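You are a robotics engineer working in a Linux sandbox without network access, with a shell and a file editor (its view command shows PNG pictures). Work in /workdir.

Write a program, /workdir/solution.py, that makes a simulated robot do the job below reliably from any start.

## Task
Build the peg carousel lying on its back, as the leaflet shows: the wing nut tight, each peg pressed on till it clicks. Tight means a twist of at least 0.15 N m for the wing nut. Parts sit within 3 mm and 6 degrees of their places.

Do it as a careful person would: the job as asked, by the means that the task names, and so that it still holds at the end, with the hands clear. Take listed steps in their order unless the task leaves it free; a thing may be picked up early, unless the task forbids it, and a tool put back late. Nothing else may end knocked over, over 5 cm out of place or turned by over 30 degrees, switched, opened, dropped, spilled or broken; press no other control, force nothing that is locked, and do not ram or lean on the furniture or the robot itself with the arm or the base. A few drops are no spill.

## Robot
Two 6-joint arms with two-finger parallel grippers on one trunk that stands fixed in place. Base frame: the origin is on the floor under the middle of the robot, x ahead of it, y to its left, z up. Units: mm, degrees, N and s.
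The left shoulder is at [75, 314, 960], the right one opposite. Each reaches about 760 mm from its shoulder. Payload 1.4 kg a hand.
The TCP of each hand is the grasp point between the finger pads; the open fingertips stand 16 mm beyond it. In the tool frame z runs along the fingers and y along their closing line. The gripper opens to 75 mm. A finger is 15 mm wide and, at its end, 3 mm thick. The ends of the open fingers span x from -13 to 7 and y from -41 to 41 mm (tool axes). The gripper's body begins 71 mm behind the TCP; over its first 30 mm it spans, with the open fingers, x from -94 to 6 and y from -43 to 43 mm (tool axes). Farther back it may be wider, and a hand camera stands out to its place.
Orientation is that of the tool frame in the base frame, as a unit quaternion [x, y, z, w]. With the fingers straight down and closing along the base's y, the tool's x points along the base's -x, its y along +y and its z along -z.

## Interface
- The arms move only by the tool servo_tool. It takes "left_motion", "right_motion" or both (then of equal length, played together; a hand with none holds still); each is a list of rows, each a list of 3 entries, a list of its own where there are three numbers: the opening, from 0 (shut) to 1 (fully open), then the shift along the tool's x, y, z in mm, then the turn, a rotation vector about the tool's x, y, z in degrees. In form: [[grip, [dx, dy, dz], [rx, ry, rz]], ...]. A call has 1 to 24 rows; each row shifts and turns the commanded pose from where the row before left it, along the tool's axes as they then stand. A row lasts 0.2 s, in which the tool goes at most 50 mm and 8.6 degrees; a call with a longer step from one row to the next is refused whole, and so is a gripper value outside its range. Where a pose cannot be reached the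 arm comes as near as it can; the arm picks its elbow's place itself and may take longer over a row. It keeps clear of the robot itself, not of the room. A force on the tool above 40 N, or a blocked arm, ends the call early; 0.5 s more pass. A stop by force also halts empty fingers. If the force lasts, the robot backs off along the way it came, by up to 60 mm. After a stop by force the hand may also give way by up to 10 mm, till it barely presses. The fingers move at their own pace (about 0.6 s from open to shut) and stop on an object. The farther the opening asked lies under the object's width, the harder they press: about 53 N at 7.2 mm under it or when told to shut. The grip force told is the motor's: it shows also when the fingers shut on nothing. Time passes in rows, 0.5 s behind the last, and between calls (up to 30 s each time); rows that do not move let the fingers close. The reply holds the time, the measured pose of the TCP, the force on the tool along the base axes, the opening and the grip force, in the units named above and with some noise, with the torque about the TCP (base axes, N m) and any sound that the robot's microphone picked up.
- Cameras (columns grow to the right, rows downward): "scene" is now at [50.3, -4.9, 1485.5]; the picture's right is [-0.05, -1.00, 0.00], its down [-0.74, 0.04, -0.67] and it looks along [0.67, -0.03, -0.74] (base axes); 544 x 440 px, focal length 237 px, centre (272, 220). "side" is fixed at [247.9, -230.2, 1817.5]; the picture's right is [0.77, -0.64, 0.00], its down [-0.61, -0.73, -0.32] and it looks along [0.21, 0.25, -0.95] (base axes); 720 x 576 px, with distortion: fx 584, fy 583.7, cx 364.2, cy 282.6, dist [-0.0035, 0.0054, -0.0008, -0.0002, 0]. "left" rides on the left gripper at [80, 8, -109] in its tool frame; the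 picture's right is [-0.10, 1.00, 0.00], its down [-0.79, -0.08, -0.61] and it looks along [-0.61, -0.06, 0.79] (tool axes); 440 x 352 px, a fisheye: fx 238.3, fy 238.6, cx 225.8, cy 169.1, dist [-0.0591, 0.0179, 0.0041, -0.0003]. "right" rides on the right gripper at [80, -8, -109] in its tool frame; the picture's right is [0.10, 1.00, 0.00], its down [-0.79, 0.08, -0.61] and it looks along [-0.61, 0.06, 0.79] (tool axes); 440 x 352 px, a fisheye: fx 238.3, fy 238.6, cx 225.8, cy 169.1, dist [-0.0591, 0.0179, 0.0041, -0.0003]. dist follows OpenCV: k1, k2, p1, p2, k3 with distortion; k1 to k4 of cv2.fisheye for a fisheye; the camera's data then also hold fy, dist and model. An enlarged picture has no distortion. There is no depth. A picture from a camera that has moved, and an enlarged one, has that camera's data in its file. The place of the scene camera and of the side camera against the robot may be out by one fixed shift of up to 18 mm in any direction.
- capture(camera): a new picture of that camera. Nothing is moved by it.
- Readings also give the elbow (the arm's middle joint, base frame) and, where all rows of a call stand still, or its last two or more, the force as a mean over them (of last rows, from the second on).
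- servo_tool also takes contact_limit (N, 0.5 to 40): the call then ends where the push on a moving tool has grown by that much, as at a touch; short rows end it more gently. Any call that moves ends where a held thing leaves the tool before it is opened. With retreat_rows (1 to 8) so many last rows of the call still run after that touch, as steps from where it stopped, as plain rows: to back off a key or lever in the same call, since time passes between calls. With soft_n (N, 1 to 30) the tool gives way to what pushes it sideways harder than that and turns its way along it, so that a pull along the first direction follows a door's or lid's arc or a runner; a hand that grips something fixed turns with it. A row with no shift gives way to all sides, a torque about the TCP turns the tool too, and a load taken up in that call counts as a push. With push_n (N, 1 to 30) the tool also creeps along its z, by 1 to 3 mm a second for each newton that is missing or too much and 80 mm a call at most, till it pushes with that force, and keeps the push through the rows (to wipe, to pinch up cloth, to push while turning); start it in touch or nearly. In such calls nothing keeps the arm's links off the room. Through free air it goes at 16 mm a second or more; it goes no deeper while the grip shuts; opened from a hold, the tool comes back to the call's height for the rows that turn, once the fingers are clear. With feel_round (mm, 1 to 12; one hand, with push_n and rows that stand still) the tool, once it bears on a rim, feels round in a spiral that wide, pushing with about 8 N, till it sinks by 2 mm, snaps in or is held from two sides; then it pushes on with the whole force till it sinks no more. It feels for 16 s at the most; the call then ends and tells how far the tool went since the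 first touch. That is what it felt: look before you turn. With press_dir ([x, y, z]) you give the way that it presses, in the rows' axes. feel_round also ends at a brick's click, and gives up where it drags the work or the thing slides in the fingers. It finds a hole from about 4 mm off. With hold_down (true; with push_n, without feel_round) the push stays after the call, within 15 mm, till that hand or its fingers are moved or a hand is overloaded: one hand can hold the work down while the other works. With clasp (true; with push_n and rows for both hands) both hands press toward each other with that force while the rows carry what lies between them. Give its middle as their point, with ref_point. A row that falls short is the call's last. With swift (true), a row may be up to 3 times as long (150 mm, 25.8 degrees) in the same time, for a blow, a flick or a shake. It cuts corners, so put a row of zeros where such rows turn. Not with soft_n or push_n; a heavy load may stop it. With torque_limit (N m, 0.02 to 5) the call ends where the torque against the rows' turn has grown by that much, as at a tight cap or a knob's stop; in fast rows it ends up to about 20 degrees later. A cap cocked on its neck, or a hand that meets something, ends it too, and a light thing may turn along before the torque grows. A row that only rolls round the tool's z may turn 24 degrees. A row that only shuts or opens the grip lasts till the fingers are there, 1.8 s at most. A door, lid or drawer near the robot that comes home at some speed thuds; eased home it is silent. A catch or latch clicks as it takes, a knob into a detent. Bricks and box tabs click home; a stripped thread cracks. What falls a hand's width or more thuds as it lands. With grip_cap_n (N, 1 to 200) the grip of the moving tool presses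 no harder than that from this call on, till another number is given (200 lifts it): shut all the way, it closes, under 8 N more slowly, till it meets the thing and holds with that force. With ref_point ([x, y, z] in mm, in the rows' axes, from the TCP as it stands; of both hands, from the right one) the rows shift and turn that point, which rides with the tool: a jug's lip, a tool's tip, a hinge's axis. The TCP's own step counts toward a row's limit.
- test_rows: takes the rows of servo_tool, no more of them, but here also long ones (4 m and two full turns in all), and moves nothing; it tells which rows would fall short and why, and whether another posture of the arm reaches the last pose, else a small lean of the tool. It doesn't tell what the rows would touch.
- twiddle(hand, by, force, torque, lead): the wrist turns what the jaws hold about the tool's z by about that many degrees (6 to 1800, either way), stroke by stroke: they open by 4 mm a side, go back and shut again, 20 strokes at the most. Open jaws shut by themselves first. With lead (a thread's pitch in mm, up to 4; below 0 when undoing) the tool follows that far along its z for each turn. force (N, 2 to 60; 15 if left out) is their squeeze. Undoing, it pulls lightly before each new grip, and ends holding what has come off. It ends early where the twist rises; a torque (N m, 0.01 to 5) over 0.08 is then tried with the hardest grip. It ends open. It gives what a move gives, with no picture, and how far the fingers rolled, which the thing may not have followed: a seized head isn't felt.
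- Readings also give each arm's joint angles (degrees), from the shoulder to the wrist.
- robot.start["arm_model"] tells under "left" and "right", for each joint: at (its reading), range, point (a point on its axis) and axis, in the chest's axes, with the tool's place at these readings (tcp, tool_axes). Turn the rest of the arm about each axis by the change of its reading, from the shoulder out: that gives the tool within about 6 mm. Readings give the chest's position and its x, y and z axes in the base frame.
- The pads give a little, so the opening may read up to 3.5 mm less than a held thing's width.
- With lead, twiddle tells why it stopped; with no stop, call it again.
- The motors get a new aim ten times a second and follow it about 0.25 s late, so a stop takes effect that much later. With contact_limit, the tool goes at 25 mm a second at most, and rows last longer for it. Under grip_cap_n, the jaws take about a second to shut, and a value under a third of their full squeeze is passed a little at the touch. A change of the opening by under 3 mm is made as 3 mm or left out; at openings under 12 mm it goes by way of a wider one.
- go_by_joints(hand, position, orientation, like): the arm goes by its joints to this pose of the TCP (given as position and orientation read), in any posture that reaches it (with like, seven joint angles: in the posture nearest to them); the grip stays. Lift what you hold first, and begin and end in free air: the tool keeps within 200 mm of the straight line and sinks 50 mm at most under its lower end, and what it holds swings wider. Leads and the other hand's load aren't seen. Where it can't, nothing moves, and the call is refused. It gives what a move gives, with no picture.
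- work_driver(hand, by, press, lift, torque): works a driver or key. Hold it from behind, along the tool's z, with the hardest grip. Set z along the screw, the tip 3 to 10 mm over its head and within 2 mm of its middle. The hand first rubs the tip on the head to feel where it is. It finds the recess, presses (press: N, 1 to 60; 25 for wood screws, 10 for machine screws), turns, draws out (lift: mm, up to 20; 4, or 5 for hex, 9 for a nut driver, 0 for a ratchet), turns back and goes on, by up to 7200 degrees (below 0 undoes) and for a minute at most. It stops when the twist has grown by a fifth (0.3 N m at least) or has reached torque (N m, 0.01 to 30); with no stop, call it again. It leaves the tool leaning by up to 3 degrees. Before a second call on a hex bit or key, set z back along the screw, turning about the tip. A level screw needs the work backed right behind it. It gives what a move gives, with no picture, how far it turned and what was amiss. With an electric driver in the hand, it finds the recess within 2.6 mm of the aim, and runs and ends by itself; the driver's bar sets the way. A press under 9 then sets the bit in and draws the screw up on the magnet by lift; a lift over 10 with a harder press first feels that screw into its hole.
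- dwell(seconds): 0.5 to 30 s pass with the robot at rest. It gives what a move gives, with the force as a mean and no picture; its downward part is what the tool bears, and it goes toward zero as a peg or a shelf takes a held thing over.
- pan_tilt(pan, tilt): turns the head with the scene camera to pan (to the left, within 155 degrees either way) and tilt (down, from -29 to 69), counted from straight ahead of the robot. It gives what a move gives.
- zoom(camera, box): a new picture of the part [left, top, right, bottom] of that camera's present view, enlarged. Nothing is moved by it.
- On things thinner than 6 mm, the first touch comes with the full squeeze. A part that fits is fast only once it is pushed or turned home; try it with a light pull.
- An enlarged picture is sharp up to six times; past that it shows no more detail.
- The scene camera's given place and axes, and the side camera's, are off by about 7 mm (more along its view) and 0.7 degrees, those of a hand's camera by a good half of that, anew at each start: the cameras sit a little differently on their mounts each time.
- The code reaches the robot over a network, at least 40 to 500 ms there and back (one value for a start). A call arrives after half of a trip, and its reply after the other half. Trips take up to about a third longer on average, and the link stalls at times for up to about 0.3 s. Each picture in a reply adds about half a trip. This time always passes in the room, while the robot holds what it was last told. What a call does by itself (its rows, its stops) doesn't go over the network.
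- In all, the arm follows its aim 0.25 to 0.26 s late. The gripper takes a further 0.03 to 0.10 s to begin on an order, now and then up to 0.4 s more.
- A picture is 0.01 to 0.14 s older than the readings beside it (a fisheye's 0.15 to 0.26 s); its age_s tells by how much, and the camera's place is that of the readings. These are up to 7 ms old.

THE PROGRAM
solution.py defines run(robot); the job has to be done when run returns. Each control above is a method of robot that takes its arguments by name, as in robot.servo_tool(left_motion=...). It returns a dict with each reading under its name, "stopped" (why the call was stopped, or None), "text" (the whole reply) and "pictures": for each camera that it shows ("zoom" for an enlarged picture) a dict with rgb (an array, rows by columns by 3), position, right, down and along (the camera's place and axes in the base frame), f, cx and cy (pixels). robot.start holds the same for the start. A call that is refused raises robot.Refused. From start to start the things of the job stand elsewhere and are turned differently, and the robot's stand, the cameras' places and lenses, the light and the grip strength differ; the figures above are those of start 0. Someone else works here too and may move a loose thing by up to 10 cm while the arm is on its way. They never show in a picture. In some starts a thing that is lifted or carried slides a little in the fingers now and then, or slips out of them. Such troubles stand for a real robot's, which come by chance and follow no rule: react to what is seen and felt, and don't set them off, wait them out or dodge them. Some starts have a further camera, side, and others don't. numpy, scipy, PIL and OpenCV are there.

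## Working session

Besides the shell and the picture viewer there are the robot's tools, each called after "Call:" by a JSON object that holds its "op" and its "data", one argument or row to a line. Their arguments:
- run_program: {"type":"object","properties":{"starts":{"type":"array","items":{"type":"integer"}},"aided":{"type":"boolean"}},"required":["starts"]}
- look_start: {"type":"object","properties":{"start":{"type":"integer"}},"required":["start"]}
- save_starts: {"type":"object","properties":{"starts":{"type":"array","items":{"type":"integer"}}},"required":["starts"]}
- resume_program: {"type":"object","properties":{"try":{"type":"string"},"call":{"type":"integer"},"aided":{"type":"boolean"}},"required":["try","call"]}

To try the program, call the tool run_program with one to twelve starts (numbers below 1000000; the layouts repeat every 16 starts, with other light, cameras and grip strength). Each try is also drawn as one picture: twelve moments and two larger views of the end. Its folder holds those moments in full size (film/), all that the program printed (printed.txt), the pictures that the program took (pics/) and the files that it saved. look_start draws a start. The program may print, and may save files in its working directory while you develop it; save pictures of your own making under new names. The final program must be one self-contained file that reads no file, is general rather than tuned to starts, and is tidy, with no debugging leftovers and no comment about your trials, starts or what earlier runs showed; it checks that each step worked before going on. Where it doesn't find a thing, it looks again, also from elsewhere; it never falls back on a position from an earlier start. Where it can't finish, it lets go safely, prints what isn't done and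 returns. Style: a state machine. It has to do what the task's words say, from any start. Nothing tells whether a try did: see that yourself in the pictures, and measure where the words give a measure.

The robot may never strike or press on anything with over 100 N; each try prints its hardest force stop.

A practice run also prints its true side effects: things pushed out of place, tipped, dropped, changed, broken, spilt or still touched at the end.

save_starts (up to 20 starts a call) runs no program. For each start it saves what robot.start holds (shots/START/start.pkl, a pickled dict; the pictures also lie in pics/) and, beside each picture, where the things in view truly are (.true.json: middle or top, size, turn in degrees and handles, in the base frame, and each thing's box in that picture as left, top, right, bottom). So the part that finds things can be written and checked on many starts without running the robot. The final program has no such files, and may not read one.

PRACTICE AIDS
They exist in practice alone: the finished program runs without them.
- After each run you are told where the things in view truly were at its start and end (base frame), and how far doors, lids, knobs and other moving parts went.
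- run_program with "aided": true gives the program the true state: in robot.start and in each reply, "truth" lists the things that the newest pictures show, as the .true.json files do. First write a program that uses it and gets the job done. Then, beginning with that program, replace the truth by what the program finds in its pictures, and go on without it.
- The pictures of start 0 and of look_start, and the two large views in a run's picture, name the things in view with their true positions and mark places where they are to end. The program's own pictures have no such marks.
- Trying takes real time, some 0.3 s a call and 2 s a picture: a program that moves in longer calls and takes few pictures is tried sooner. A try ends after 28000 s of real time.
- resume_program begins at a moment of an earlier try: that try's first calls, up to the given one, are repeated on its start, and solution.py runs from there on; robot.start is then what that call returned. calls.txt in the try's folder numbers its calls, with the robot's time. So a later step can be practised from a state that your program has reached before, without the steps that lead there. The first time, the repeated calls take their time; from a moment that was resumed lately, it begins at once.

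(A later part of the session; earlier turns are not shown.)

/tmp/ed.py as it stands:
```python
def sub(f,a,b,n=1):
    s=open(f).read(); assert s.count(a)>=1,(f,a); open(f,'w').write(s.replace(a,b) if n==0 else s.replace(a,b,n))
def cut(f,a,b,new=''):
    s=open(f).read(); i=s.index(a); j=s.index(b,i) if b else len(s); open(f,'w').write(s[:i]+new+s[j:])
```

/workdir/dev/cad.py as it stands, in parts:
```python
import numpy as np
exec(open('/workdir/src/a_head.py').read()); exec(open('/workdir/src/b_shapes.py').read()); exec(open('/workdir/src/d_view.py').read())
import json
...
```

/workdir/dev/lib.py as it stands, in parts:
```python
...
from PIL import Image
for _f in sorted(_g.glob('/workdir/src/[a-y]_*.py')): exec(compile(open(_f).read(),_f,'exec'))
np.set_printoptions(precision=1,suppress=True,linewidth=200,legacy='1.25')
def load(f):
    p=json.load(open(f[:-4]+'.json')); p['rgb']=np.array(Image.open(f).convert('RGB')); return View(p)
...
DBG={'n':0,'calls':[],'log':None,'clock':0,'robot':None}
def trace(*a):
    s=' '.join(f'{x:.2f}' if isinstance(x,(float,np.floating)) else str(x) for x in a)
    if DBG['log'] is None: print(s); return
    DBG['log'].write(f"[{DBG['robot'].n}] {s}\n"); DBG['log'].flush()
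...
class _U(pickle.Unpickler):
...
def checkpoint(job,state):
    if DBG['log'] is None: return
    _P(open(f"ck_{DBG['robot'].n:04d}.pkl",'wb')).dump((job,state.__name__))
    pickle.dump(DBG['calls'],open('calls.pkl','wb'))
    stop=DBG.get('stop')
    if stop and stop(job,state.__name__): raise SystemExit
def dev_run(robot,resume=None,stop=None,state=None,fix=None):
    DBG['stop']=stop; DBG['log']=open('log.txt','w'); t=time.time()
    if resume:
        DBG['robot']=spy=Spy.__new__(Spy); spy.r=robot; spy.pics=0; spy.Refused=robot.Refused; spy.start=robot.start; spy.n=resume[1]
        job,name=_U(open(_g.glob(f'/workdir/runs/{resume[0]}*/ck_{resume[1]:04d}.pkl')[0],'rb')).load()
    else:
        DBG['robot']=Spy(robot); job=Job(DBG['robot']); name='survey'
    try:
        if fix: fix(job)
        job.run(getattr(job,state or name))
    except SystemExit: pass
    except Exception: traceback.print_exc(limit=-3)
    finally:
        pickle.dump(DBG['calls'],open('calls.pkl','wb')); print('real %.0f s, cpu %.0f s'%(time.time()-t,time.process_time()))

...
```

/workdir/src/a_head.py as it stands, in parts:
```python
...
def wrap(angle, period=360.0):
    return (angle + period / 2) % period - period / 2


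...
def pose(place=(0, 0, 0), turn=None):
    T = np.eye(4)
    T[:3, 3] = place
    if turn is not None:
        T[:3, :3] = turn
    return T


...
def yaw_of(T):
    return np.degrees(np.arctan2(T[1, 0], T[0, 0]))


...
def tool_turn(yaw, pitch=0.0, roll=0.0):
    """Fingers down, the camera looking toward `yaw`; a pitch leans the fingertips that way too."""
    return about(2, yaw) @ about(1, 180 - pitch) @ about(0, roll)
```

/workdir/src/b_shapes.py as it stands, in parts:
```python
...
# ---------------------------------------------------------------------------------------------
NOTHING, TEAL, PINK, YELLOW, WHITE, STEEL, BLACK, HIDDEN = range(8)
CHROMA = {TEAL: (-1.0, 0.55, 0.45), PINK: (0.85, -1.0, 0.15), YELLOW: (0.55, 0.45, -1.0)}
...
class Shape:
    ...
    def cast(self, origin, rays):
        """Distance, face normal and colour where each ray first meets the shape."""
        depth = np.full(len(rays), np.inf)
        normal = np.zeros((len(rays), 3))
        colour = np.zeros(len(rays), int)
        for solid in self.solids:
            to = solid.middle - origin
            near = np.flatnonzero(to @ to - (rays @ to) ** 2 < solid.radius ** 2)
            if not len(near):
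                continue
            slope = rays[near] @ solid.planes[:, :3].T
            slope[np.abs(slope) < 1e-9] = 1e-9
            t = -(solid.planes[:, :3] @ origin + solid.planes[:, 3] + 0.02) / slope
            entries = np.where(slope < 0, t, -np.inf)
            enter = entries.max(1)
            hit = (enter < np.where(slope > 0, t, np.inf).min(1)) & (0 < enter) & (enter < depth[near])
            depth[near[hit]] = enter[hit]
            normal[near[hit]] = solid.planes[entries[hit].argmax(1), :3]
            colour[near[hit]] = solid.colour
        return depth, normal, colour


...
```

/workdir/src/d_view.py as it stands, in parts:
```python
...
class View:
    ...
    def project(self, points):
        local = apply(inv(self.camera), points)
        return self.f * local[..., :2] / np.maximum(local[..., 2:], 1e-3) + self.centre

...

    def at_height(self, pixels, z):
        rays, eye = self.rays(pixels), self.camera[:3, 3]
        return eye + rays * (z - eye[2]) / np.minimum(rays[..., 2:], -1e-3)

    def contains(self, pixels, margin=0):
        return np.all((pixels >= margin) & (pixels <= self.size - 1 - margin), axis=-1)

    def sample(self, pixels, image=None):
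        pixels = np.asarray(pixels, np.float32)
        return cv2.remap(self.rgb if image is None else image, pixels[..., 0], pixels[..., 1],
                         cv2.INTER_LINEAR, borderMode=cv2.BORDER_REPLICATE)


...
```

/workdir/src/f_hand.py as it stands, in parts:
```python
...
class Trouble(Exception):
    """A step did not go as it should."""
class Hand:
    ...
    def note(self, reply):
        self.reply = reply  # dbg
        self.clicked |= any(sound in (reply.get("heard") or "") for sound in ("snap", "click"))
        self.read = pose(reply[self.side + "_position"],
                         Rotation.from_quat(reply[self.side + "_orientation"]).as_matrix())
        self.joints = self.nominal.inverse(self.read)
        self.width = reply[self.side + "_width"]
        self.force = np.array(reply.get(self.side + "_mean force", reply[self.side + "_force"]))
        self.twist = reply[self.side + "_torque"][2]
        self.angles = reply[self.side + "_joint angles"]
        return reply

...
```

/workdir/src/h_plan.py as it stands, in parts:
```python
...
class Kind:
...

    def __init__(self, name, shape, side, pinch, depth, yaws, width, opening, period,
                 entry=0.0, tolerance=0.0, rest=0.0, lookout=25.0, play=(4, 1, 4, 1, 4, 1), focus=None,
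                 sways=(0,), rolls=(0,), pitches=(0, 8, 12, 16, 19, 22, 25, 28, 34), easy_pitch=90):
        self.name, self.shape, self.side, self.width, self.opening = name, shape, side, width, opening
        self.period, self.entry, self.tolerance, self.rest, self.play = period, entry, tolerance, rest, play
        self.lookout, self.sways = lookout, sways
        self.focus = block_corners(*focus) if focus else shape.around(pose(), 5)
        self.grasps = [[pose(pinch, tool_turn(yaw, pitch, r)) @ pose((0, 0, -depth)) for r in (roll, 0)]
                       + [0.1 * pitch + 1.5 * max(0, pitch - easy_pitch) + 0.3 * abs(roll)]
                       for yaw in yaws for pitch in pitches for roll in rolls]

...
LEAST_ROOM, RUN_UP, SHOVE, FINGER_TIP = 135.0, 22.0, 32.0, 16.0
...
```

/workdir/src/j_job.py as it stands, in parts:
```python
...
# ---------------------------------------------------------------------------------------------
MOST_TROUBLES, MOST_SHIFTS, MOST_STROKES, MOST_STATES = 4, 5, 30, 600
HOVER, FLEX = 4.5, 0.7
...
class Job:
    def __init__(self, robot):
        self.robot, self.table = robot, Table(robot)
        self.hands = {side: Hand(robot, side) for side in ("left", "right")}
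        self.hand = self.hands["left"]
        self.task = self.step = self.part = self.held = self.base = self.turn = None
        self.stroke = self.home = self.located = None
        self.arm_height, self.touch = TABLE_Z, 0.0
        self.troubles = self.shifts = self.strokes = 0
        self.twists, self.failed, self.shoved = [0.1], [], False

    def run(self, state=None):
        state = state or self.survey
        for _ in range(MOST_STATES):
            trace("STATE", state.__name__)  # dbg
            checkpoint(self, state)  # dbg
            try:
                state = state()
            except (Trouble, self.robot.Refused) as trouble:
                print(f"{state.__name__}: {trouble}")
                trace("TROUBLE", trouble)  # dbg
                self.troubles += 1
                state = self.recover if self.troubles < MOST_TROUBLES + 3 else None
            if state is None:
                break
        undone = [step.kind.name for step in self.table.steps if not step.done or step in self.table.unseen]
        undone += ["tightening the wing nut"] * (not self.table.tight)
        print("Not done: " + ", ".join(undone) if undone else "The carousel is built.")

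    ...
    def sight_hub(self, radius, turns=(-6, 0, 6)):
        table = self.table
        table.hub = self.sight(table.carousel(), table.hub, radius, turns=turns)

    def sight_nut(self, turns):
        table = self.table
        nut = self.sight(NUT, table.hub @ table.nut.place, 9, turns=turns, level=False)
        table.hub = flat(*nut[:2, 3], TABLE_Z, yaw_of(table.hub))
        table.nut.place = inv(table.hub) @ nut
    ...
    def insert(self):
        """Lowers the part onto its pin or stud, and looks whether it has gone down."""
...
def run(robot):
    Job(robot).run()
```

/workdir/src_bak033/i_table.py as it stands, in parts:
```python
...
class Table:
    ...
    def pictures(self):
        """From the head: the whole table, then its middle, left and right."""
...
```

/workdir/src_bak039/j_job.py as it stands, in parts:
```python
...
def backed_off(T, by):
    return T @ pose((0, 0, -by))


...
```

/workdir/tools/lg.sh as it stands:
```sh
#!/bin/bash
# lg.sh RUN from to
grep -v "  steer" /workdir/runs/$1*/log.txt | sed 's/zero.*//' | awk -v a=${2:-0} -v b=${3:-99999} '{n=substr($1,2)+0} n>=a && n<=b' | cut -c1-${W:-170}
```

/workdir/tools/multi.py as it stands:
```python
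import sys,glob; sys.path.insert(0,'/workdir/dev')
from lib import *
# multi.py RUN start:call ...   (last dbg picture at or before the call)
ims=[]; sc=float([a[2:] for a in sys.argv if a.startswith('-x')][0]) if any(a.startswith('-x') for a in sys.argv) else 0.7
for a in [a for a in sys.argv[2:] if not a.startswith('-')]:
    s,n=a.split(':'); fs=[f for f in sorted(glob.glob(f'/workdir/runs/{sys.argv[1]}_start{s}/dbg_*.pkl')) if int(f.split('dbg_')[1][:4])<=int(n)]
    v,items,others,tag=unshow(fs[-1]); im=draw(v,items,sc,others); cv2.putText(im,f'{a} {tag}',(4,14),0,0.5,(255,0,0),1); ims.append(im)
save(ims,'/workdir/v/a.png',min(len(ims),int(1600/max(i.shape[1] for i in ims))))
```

View /workdir/runs/040_start89/film.png

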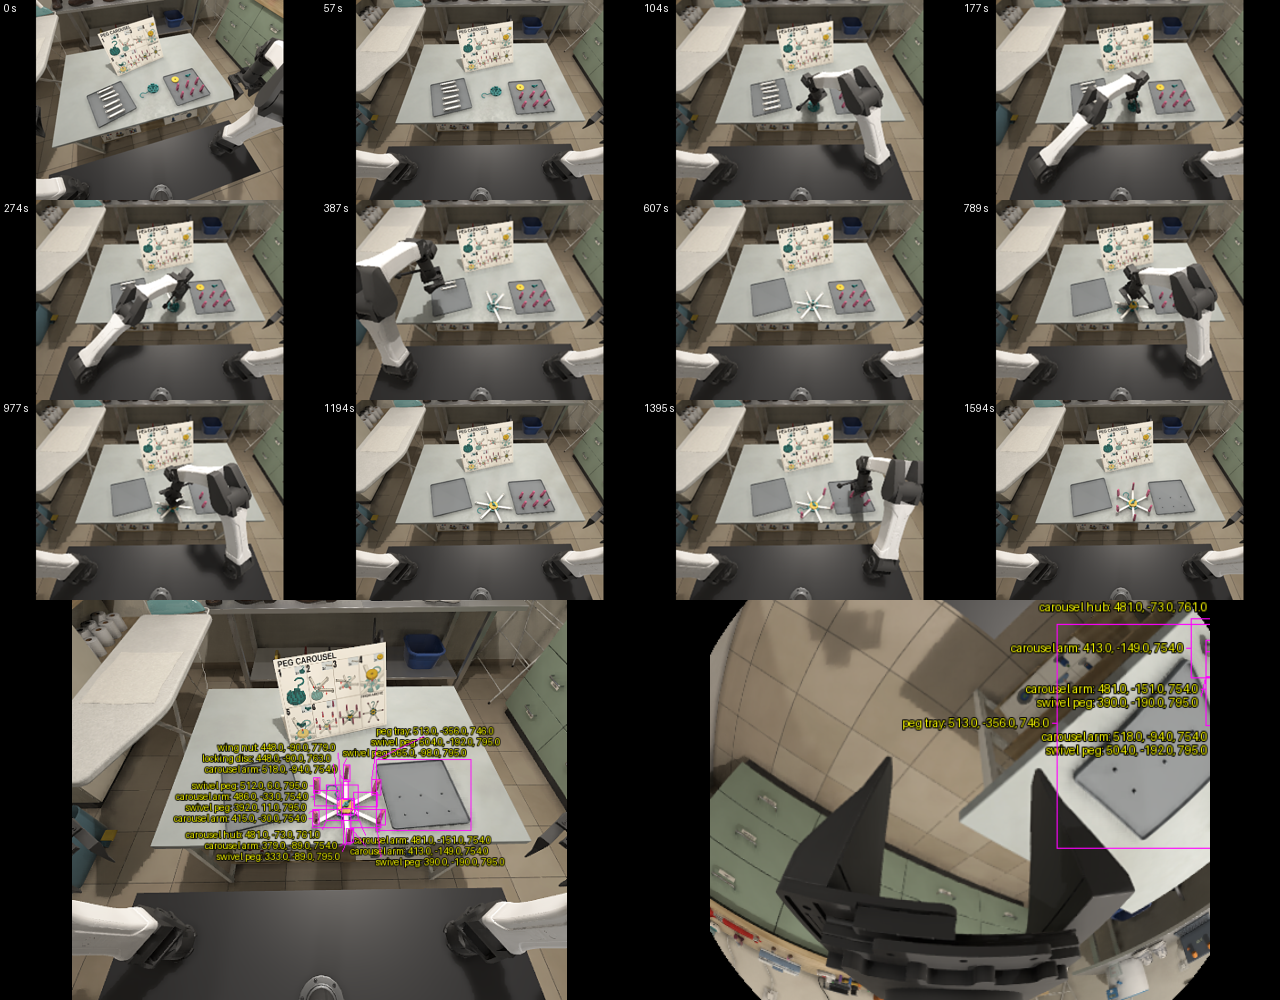

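```bash
cd /workdir && python - <<'E'
import glob,json,numpy as np,sys
sys.path.insert(0,'/workdir/dev')
from lib import *
import lib
for s in (76,89,92):
    out=[]
    for f in sorted(glob.glob(f'runs/040_start{s}/ck_*.pkl')):
        job,name=lib._U(open(f,'rb')).load(); t=job.table
        if name=='locate' and job.located is None and len(t.trays)==2:
            a,b=sorted(t.trays,key=lambda T:T[1,3]); out.append((f[-8:-4],(b-a)[:2,3].round().tolist(),round(wrap(yaw_of(b),90))))
    print(s,out)
E
W=150 tools/lg.sh 040_start89 112 135 | grep -v spot;  W=150 tools/lg.sh 040_start76 142 226 | grep -E "measure off|landing|STATE|entered|released"; python tools/multi.py 040 89:119 89:124 -x0.9
```

```text
76 [('0011', [6.0, 565.0], 33), ('0033', [-8.0, 586.0], 30), ('0647', [-8.0, 586.0], 30)]
89 [('0011', [4.0, 538.0], 15), ('0032', [-0.0, 564.0], 15), ('0134', [-1.0, 563.0], 15), ('0675', [0.0, 562.0], 15)]
92 [('0011', [11.0, 567.0], 33), ('0033', [-3.0, 588.0], 30), ('0613', [-4.0, 585.0], 30)]
[112] hub fit 0.77 1069
[112] measure off [ 1.  -3.4 16.2] [-1.1 -0.4 -0.5] base 741.52 [ 0.5 -0.7] TRUE [ 1.3 -3.1 16.1] tilt 1 
[112] landing [ 0.1 -1.4] [-0.6 -0.1 -0.5]
[115] held 0.72 46 [ 0.2 -0.  -0.1] [ 0.  -0.4  0.2]
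[116] hub fit 0.76 1071
[116] measure off [ 0.9 -1.9 15.9] [-0.7 -0.8 -0.4] base 741.82 [ 0.6 -0.6] TRUE [ 0.7 -1.9 16. ] tilt 0 
[116] landing [ 0.1 -0.1] [-0.2 -0.5 -0.4]
[116] STATE insert
[117] entered [-1.6  2.4  3. ] [-2.5  3.5  1.4]
[119] held 0.66 74 [ 0.2  0.  -0.1] [ 0.3 -0.   2.5]
[120] hub fit 0.78 1023
[120] measure off [-0.1  0.4  1.3] [ 0.8 -0.3  0.9] base 741.54 [ 0.6 -0.6] TRUE [-0.2  0.6  1. ] tilt 1 
[120] force [ 3.  -2.9  1. ]
[120] STATE release
[124] released 0.39 192 [ 1.8 -1.1 -1.2] [-5.5  2.6 -1.4]
[124] TROUBLE the arm is not to be seen on its seat
[124] STATE recover
[125] TRUTH [('carousel hub', [468.0, -100.0, 761.0], -100.0, 0), ('carousel arm', [497.0, -70.0, 754.0], 19.0, 0), ('carousel arm', [461.0, 188.0, 75
[125] STATE survey
[133] hub 1.76 0.84 704 [-0.9  5.3 -0.5] [-0.1 -1.  -4.4]
[134] seated [(0, 0.91), (0, 0.17), (0, 0.08), (0, 0.25), (0, 0.2), (0, 0.12), (0, 0.29), (0, 0.44), (0, 0.08), (0, 0.0), (0, 0.21), (0, 0.03), (0, 0.
[134] STATE plan
[134] plan arm [3.4] [434.3 -95.2] -39.37 site [438. -93.] 80.75 edge 326.00
[134] STATE locate
[142] released 0.80 241 [ 0.1 -0.2  0. ] [-1.5  0.6 -0.1]
[142] STATE plan
[142] STATE fetch
[156] STATE carry
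[157] STATE look_down
[161] measure off [-3.6 -3.4 36.1] [-0.   1.3  0.6] base 739.87 [0.  0.9] TRUE [-2.6 -3.4 34. ] tilt 2 
[161] STATE align
[166] measure off [ 4.4  2.7 18.5] [ 0.7 -0.8  0.1] base 738.95 [0.1 0.7] TRUE [ 4.3  3.2 18. ] tilt 1 
[166] landing [1.5 0.6] [ 0.1 -0.   0.1]
[182] measure off [ 4.  4. 18.] [ 0.7 -0.8  1.2] base 739.52 [0.  0.9] TRUE [ 4.   4.7 17.9] tilt 1 
[182] landing [1.3 1.9] [ 0.1 -0.1  1.2]
[191] measure off [ 4.5  3.5 15.9] [ 0.3 -0.7  2.2] base 739.81 [0.  0.9] TRUE [ 4.1  3.6 15.9] tilt 1 
[191] landing [2.6 1.9] [-0.1 -0.2  2.2]
[201] measure off [ 5.5  2.8 17.9] [ 0.1 -0.4  1.7] base 739.46 [0.1 0.9] TRUE [ 5.7  2.8 16.9] tilt 0 
[201] landing [2.9 0.7] [-0.5  0.3  1.7]
[207] measure off [ 3.3  4.1 14.1] [ 0.4 -0.5  2.8] base 740.46 [0. 1.] TRUE [ 3.5  4.6 13.9] tilt 1 
[207] landing [2.1 3. ] [ 0.1 -0.2  2.8]
[216] measure off [ 2.2  2.2 17.6] [ 0.1 -0.9  0.2] base 739.72 [0.1 1. ] TRUE [ 2.8  2.2 17. ] tilt 0 
[216] landing [-0.3 -0.1] [-0.5 -0.3  0.3]
[216] STATE insert
[217] entered [-3.5 -3.2  2.2] [-4.   4.7  1.2]
[220] measure off [-0.4 -0.3  2.3] [-1.1  0.2  1.9] base 739.34 [0.3 0.9] TRUE [-0.6  0.2  1. ] tilt 1 
[220] STATE release
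[224] released 0.94 240 [0.  0.2 0.8] [-1.2  1.2 -0.9]
[224] STATE plan
[224] STATE fetch
```

View /workdir/v/a.png

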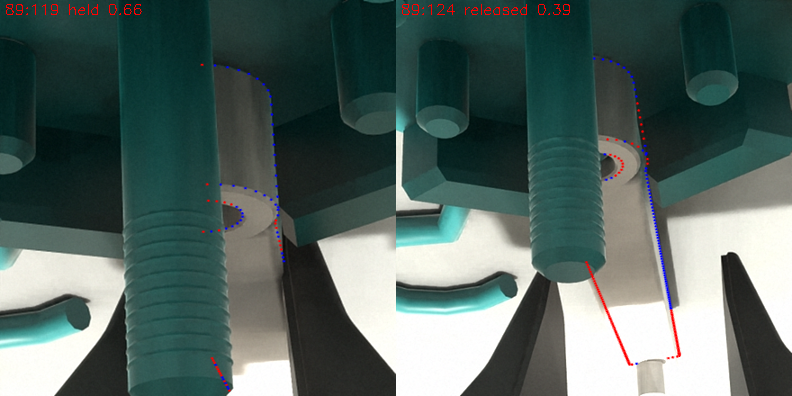

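```bash
cd /workdir && python tools/calls.py 040_start76 167 207 | cut -c1-130; grep -E "^\[(18[3-9]|19[0-9])\]" runs/040_start76/log.txt | grep steer | cut -c1-100; cat tools/calls.py
```

```text
167 l ask [ 0.00 -0.23  1.04 -0.44  0.00  0.00] off [ 0.00  0.20  0.93 -0.58  0.12 -0.04] F [4.7, -4.5, -0.1]
168 l ask [ 0.00 -0.20 -0.93  0.58  0.00  0.00] off [-0.10  0.45 -0.87  0.50 -0.06  0.12] F [3.4, -4.1, 0.0]
169 l ask [ 0.00  0.00  0.00  0.12 -0.43  0.00] off [-0.08  0.03 -0.35  0.51 -0.12 -0.10] F [0.2, -0.9, 0.2]
170 l ask [ 0.00 -0.00  0.00 -0.27 -0.11  0.00] off [ 0.02 -0.07  0.11  0.05 -0.14  0.12] F [3.8, -3.8, 0.4]
171 l ask [ 0.00  0.00  0.00 -0.11  0.24  0.00] off [ 0.05 -0.16  0.63 -0.25 -0.22 -0.11] F [-2.0, 1.9, 0.1]
172 l ask [ 0.00 -0.00  0.00 -0.23  0.33  0.00] off [ 0.04  0.02  0.79 -0.30  0.19  0.09] F [3.0, -3.2, -0.7]
173 l ask [ 0.00 -0.27 -0.31  0.00  0.31  0.00] off [ 0.08  0.27  0.28  0.01 -0.20 -0.09] F [0.9, -1.0, 0.7]
174 l ask [ 0.00 -0.27 -0.28 -0.00  0.00  0.00] off [-0.03  0.20  0.29 -0.04 -0.13 -0.02] F [5.0, -6.0, -0.4]
175 l ask [ 0.00 -0.20 -0.29  0.00  0.33  0.00] off [-0.07  0.33  0.18  0.17 -0.07  0.08] F [2.8, -3.6, 0.2]
176 l ask [ 0.00 -0.33  0.00 -0.00  0.00  0.00] off [ 0.11 -0.15  0.35 -0.22  0.07 -0.08] F [-0.7, 1.4, -0.1]
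177 l ask [-0.00 -0.00  0.00 -0.38 -0.16  0.00] off [ 0.03 -0.01  0.02  0.30 -0.07  0.05] F [-3.1, 3.8, 0.1]
178 l ask [ 0.00 -0.00  0.00 -0.30  0.18  0.00] off [-0.01  0.01 -0.01  0.35  0.29 -0.05] F [-1.3, 1.4, -0.1]
179 l ask [-0.00  0.00 -0.00 -0.35 -0.34  0.00] off [-0.04  0.15 -0.24  0.39 -0.12  0.15] F [0.5, 1.8, 0.5]
180 l ask [ 0.00  0.00  0.00 -0.18  0.00  0.00] off [ 0.00 -0.16 -0.56 -0.03 -0.02 -0.12] F [-1.1, 1.9, 0.4]
183 l ask [ 0.00 -0.00  0.00  0.67  0.57  1.03] off [ 0.01  0.15 -0.39  0.14 -0.20 -0.21] F [-4.4, 4.2, -1.6]
184 l ask [-0.17 -0.83  2.18 -1.50  0.00  0.00] off [ 0.02 -0.11  1.66 -0.59 -0.03 -0.02] F [5.7, -6.5, -1.6]
185 l ask [-0.00 -0.00 -1.66  0.59  0.00  0.00] off [ 0.01  0.17  1.46 -0.43 -0.11 -0.06] F [-1.8, 1.9, -1.3]
186 l ask [ 0.00  0.00 -1.46  0.43  0.00  0.00] off [ 0.08 -0.03 -0.06 -0.28  0.06  0.00] F [2.2, -1.5, -0.2]
187 l ask [ 0.00 -0.00  0.00  0.27  0.00  0.00] off [ 0.00 -0.12  0.25 -0.06  0.05  0.01] F [-0.7, 1.9, -0.4]
188 l ask [ 0.00  0.00  0.00 -0.13  0.00  0.00] off [ 0.01 -0.02  0.07  0.08  0.00  0.01] F [-5.4, 5.8, 0.0]
189 l ask [ 0.00  0.00 -0.00 -0.13  0.00  0.00] off [-0.05  0.09 -0.24  0.17 -0.02  0.03] F [-0.4, -0.8, -0.6]
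192 l ask [-0.23 -1.77  2.78 -0.82  0.00  2.00] off [ 0.09  0.42  0.29  0.01  0.00 -0.14] F [3.5, -4.1, -0.2]
193 l ask [ 0.00 -0.00  0.00 -0.54  0.19  0.00] off [ 0.07  0.14 -0.18  0.57  0.04 -0.03] F [0.1, -1.9, -0.4]
194 l ask [-0.16 -0.33  0.00 -0.52  0.00  0.00] off [-0.11 -0.08 -0.18 -0.07 -0.03 -0.01] F [1.7, -1.9, 0.0]
195 l ask [ 0.00  0.00  0.32  0.00  0.00  0.00] off [ 0.03 -0.19  0.09  0.02 -0.09 -0.03] F [-1.9, 0.6, 0.4]
196 l ask [ 0.00  0.00 -0.00 -0.07 -0.39  0.00] off [ 0.04  0.01 -0.23 -0.01  0.01  0.06] F [-4.6, 7.1, -0.2]
197 l ask [-0.00  0.26 -0.00  0.00  0.00  0.00] off [ 0.07  0.55 -1.33  0.63  0.03  0.07] F [-2.7, 4.6, -0.2]
198 l ask [ 0.00  0.00  0.00  0.62  0.30  0.00] off [ 0.02  0.18 -0.35  0.29  0.25  0.01] F [-3.4, 4.6, -2.1]
199 l ask [ 0.00  0.00 -0.00  0.00 -0.20  0.00] off [ 0.09 -0.13  0.27 -0.23  0.08 -0.07] F [-1.8, 2.7, 0.4]
202 l ask [-0.05 -2.10  3.85 -1.91 -0.03  1.69] off [-0.06  0.52  0.26  0.17 -0.03 -0.22] F [1.2, -1.7, -0.5]
203 l ask [ 0.00 -0.28 -0.00 -0.64  0.00  0.00] off [ 0.12 -0.01  0.11 -0.46  0.12  0.04] F [0.6, -2.1, 0.0]
204 l ask [ 0.00 -0.00  0.00  0.32  0.00  0.00] off [-0.03 -0.06  0.22 -0.35 -0.12 -0.09] F [4.2, -4.9, -0.8]
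205 l ask [ 0.00  0.00  0.00  0.16 -0.00  0.00] off [ 0.00  0.04 -0.01  0.04  0.02  0.01] F [3.8, -5.5, 0.4]
[183]   steer [-1.3  0.8 -2.3] 0.28 0.65 [0.1 0.2 0. ]
[184]   steer [ 4.3 -4.4  5.8] -0.76 0.52 [-0.7 -0.2  0. ]
[185]   steer [ 4.3 -4.9  6.3] -0.84 0.47 [-0.7 -0.1  0. ]
[186]   steer [-0.9  0.8  0.2] -0.01 0.21 [0.3 0.1 0. ]
[187]   steer [ 0.4 -0.6  0.1] -0.03 0.24 [-0.1  0.   0. ]
[188]   steer [ 0.4 -0.7  0.2] -0.04 0.27 [-0.1  0.   0. ]
[189]   steer [ 0.1  0.2 -0. ] 0.01 0.13 [ 0. -0.  0.]
[192]   steer [ 1.6 -3.   1.5] -0.24 0.20 [-0.5  0.2  0. ]
[193]   steer [ 1.5 -2.6  2. ] -0.29 0.37 [-0.4  0.1  0. ]
[194]   steer [-0.1  2.9 -1.8] 0.27 0.36 [ 0.3 -0.5  0. ]
[195]   steer [ 0.6  1.2 -1.8] 0.24 0.29 [-0.1 -0.4  0. ]
[196]   steer [-1.6  1.4 -2.7] 0.34 0.15 [0.2 0.1 0. ]
[197]   steer [-3.   2.2 -1.6] 0.21 0.43 [0.6 0.3 0. ]
[198]   steer [ 0.1  0.9 -1.6] 0.21 0.54 [-0.  -0.2  0. ]
[199]   steer [-0.8  0.2 -1.6] 0.18 0.53 [-0.   0.1  0. ]
import pickle,sys,glob,numpy as np
np.set_printoptions(precision=2,suppress=True,linewidth=200,sign=' ',floatmode='fixed')
C=pickle.load(open(glob.glob(f'/workdir/runs/{sys.argv[1]}*/calls.pkl')[0],'rb')); lo,hi=int(sys.argv[2]),int(sys.argv[3]); prev={}
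for n,side,j,a,F,M,w,z in C:
    if lo<=n<=hi and side in prev: print(n,side[0],'ask',a-prev[side],'off',j-a,'F',F.round(1).tolist())
    prev[side]=j
```

```bash
cd /workdir && cat > tools/build.py <<'E'
import glob,re,ast,sys
DOC='''"""Builds the peg carousel: six arms, the locking disc, the wing nut and six pegs, in the leaflet's order.

The head's camera finds the parts. Each hand then finds what it takes, and what that goes onto, with
its own camera, by fitting models of the parts to the edges in enlarged pictures. The class Job, at
the end of this file, is the state machine.
"""
'''
parts=[]
for f in sorted(glob.glob('/workdir/src/[a-y]_*.py')):
    parts.append(''.join(l for l in open(f) if not l.rstrip().endswith('# dbg')).strip('\n'))
text=DOC+'\n\n\n'.join(parts)+'\n'
text=re.sub(r'\n{4,}','\n\n\n',text)
tree=ast.parse(text)
out=sys.argv[1] if len(sys.argv)>1 else '/workdir/final.py'
open(out,'w').write(text)
print(out,text.count('\n'),'lines; long:',[i+1 for i,l in enumerate(text.split('\n')) if len(l)>120])
import builtins,collections
defined=collections.Counter(); used=collections.Counter(); attr_set=set(); attr_get=set()
for n in ast.walk(tree):
    if isinstance(n,ast.Name): (used if isinstance(n.ctx,ast.Load) else defined)[n.id]+=1
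    elif isinstance(n,(ast.FunctionDef,ast.ClassDef)): defined[n.name]+=1
    elif isinstance(n,ast.arg): defined[n.arg]+=1
    elif isinstance(n,ast.alias): defined[n.asname or n.name]+=1
    elif isinstance(n,ast.ExceptHandler) and n.name: defined[n.name]+=1
    elif isinstance(n,ast.Attribute): (attr_get if isinstance(n.ctx,ast.Load) else attr_set).add(n.attr)
print('undefined',[k for k in used if k not in defined and not hasattr(builtins,k)])
print('unused',[k for k in defined if k not in used and k not in attr_get and k not in('_','run','__init__')],'attrs',sorted(attr_set-attr_get))
E
python tools/build.py; awk 'length>120 {print FILENAME": "FNR": "$0}' final.py
```

```text
/workdir/final.py 1850 lines; long: [878, 1211, 1573]
undefined []
unused ['at_height', 'NOTHING', 'STEEL'] attrs ['force']
final.py: 878:         return ndimage.gaussian_filter1d(np.percentile(view.sample(view.project(points), light), 25, axis=1), 3, order=1)
final.py: 1211:     poses = [backed_off(pose(tips, tool_turn(yaw, pitch)), FINGER_TIP) for yaw in ALL_ROUND for pitch in (0, 10, 20, 30)]
final.py: 1573:         poses = [pose(before[:3, 3], tool_turn(yaw, pitch)) @ pose((-15, 0, 0)) for yaw in ALL_ROUND for pitch in (0, 12, 24, 36)]
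```

```bash
cd /workdir && cat runs/*/log.txt 2>/dev/null | grep -h "!!" | sed 's/^\[[0-9]*\] *//; s/[0-9.]\+/N/g' | cut -c1-140 | sort | uniq -c | sort -rn | head -20; grep -l -E "thud|crack" runs/*/log.txt | head; cat runs/*/log.txt | grep TROUBLE | sed 's/^\[[0-9]*\] *//; s/[0-9.]\+/N/g' | cut -c1-120| sort | uniq -c | sort -rn | head -30
```

```text
    185 !! ['heard: snap'] {'heard': 'snap'}
      4 !! ['stopped in row N (right hand): the arm was blocked; the commanded pose is now the measured one'] {}
      2 !! ['stopped in row N (right hand): the force on the tool passed its limit at N N (the readings are from after the stop); the commanded pose
      1 !! ['heard: thud'] {'heard': 'thud'}
runs/033_start51/log.txt
     31 TROUBLE an arm is not where it was seen before
     31 TROUBLE a part is not where it was seen before
     21 TROUBLE the hub is not to be seen
     10 TROUBLE the arm will not go down
      7 TROUBLE the peg will not line up
      7 TROUBLE the peg will not go down
      4 TROUBLE the arm is not to be seen in the fingers
      4 TROUBLE no peg is to be had
      3 TROUBLE stopped in row N (right hand): the arm was blocked; the commanded pose is now the measured one
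      2 TROUBLE the hub is not where it was seen before
      2 TROUBLE the disc is not to be seen in the fingers
      2 TROUBLE the arm will not line up
      2 TROUBLE stopped in row N (right hand): the force on the tool passed its limit at N N (the readings are from after the st
      2 TROUBLE no arm is to be had
      1 TROUBLE the peg's seat is not to be seen
      1 TROUBLE the fingers have missed the peg
      1 TROUBLE the fingers have missed the disc
      1 TROUBLE the arm's seat is not to be seen
      1 TROUBLE the arm is not to be seen on its seat
      1 TROUBLE it found no way there; nothing moved
```

```bash
cd /workdir && python - <<'E'
import sys; sys.path.insert(0,'tools')
from ed import *
G,H,I,J='src/g_find.py','src/h_plan.py','src/i_table.py','src/j_job.py'
cut('src/d_view.py','    def at_height(','    def contains(','')
sub('src/b_shapes.py','NOTHING, TEAL, PINK, YELLOW, WHITE, STEEL, BLACK, HIDDEN = range(8)','NOTHING, TEAL, PINK, YELLOW, WHITE, BLACK, HIDDEN = range(7)')
s=open('src/b_shapes.py').read().replace('colour = np.zeros(len(rays), int)','colour = np.full(len(rays), NOTHING)'); open('src/b_shapes.py','w').write(s)
sub('src/f_hand.py','reply[self.side + "_force"]))\n','reply[self.side + "_force"]))  # dbg\n')
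sub(G,'''        return ndimage.gaussian_filter1d(np.percentile(view.sample(view.project(points), light), 25, axis=1), 3, order=1)
''','''        profile = np.percentile(view.sample(view.project(points), light), 25, axis=1)
        return ndimage.gaussian_filter1d(profile, 3, order=1)
''')
sub(H,'''    poses = [backed_off(pose(tips, tool_turn(yaw, pitch)), FINGER_TIP) for yaw in ALL_ROUND for pitch in (0, 10, 20, 30)]
''','''    poses = [backed_off(pose(tips, tool_turn(yaw, pitch)), FINGER_TIP)
             for yaw in ALL_ROUND for pitch in (0, 10, 20, 30)]
''')
sub(J,'''        poses = [pose(before[:3, 3], tool_turn(yaw, pitch)) @ pose((-15, 0, 0)) for yaw in ALL_ROUND for pitch in (0, 12, 24, 36)]
''','''        poses = [pose(before[:3, 3], tool_turn(yaw, pitch)) @ pose((-15, 0, 0))
                 for yaw in ALL_ROUND for pitch in (0, 12, 24, 36)]
''')
sub(J,'MOST_TROUBLES, MOST_SHIFTS, MOST_STROKES, MOST_STATES = 4, 5, 30, 600','MOST_TROUBLES, MOST_SHIFTS, MOST_STROKES, MOST_PLANS = 6, 6, 36, 120')
sub(J,'self.troubles = self.shifts = self.strokes = 0','self.troubles = self.shifts = self.strokes = self.plans = 0')
cut(J,'    def run(self, state=None):','        undone = [step','''    def run(self):
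        state = self.survey
        state = DBG.get("state") or state  # dbg
        while state is not None:
            trace("STATE", state.__name__)  # dbg
            checkpoint(self, state)  # dbg
            try:
                state = state()
            except (Trouble, self.robot.Refused) as trouble:
                print(f"{state.__name__}: {trouble}")
                trace("TROUBLE", trouble)  # dbg
                self.troubles += 1
                state = self.recover if self.troubles < MOST_TROUBLES + 3 else None
''')
sub(J,'''        table = self.table
        if table.nut.done and not table.tight:
''','''        table = self.table
        self.plans += 1
        if self.plans > MOST_PLANS:
            self.troubles = max(self.troubles, MOST_TROUBLES)
            raise Trouble("the job makes no headway")
        if table.nut.done and not table.tight:
''')
sub('dev/lib.py','job.run(getattr(job,state or name))',"DBG['state']=getattr(job,state or name); job.run()")
E
python tools/build.py && cp final.py solution.py && rm -rf src_bak040 && cp -r src src_bak040 && python -c "import solution" && df -h /workdir | tail -1 && du -sh runs
```

```text
/workdir/final.py 1850 lines; long: []
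undefined []
unused [] attrs []
/dev/vda        252G   12G   71G  14% /
9.7G	runs
```

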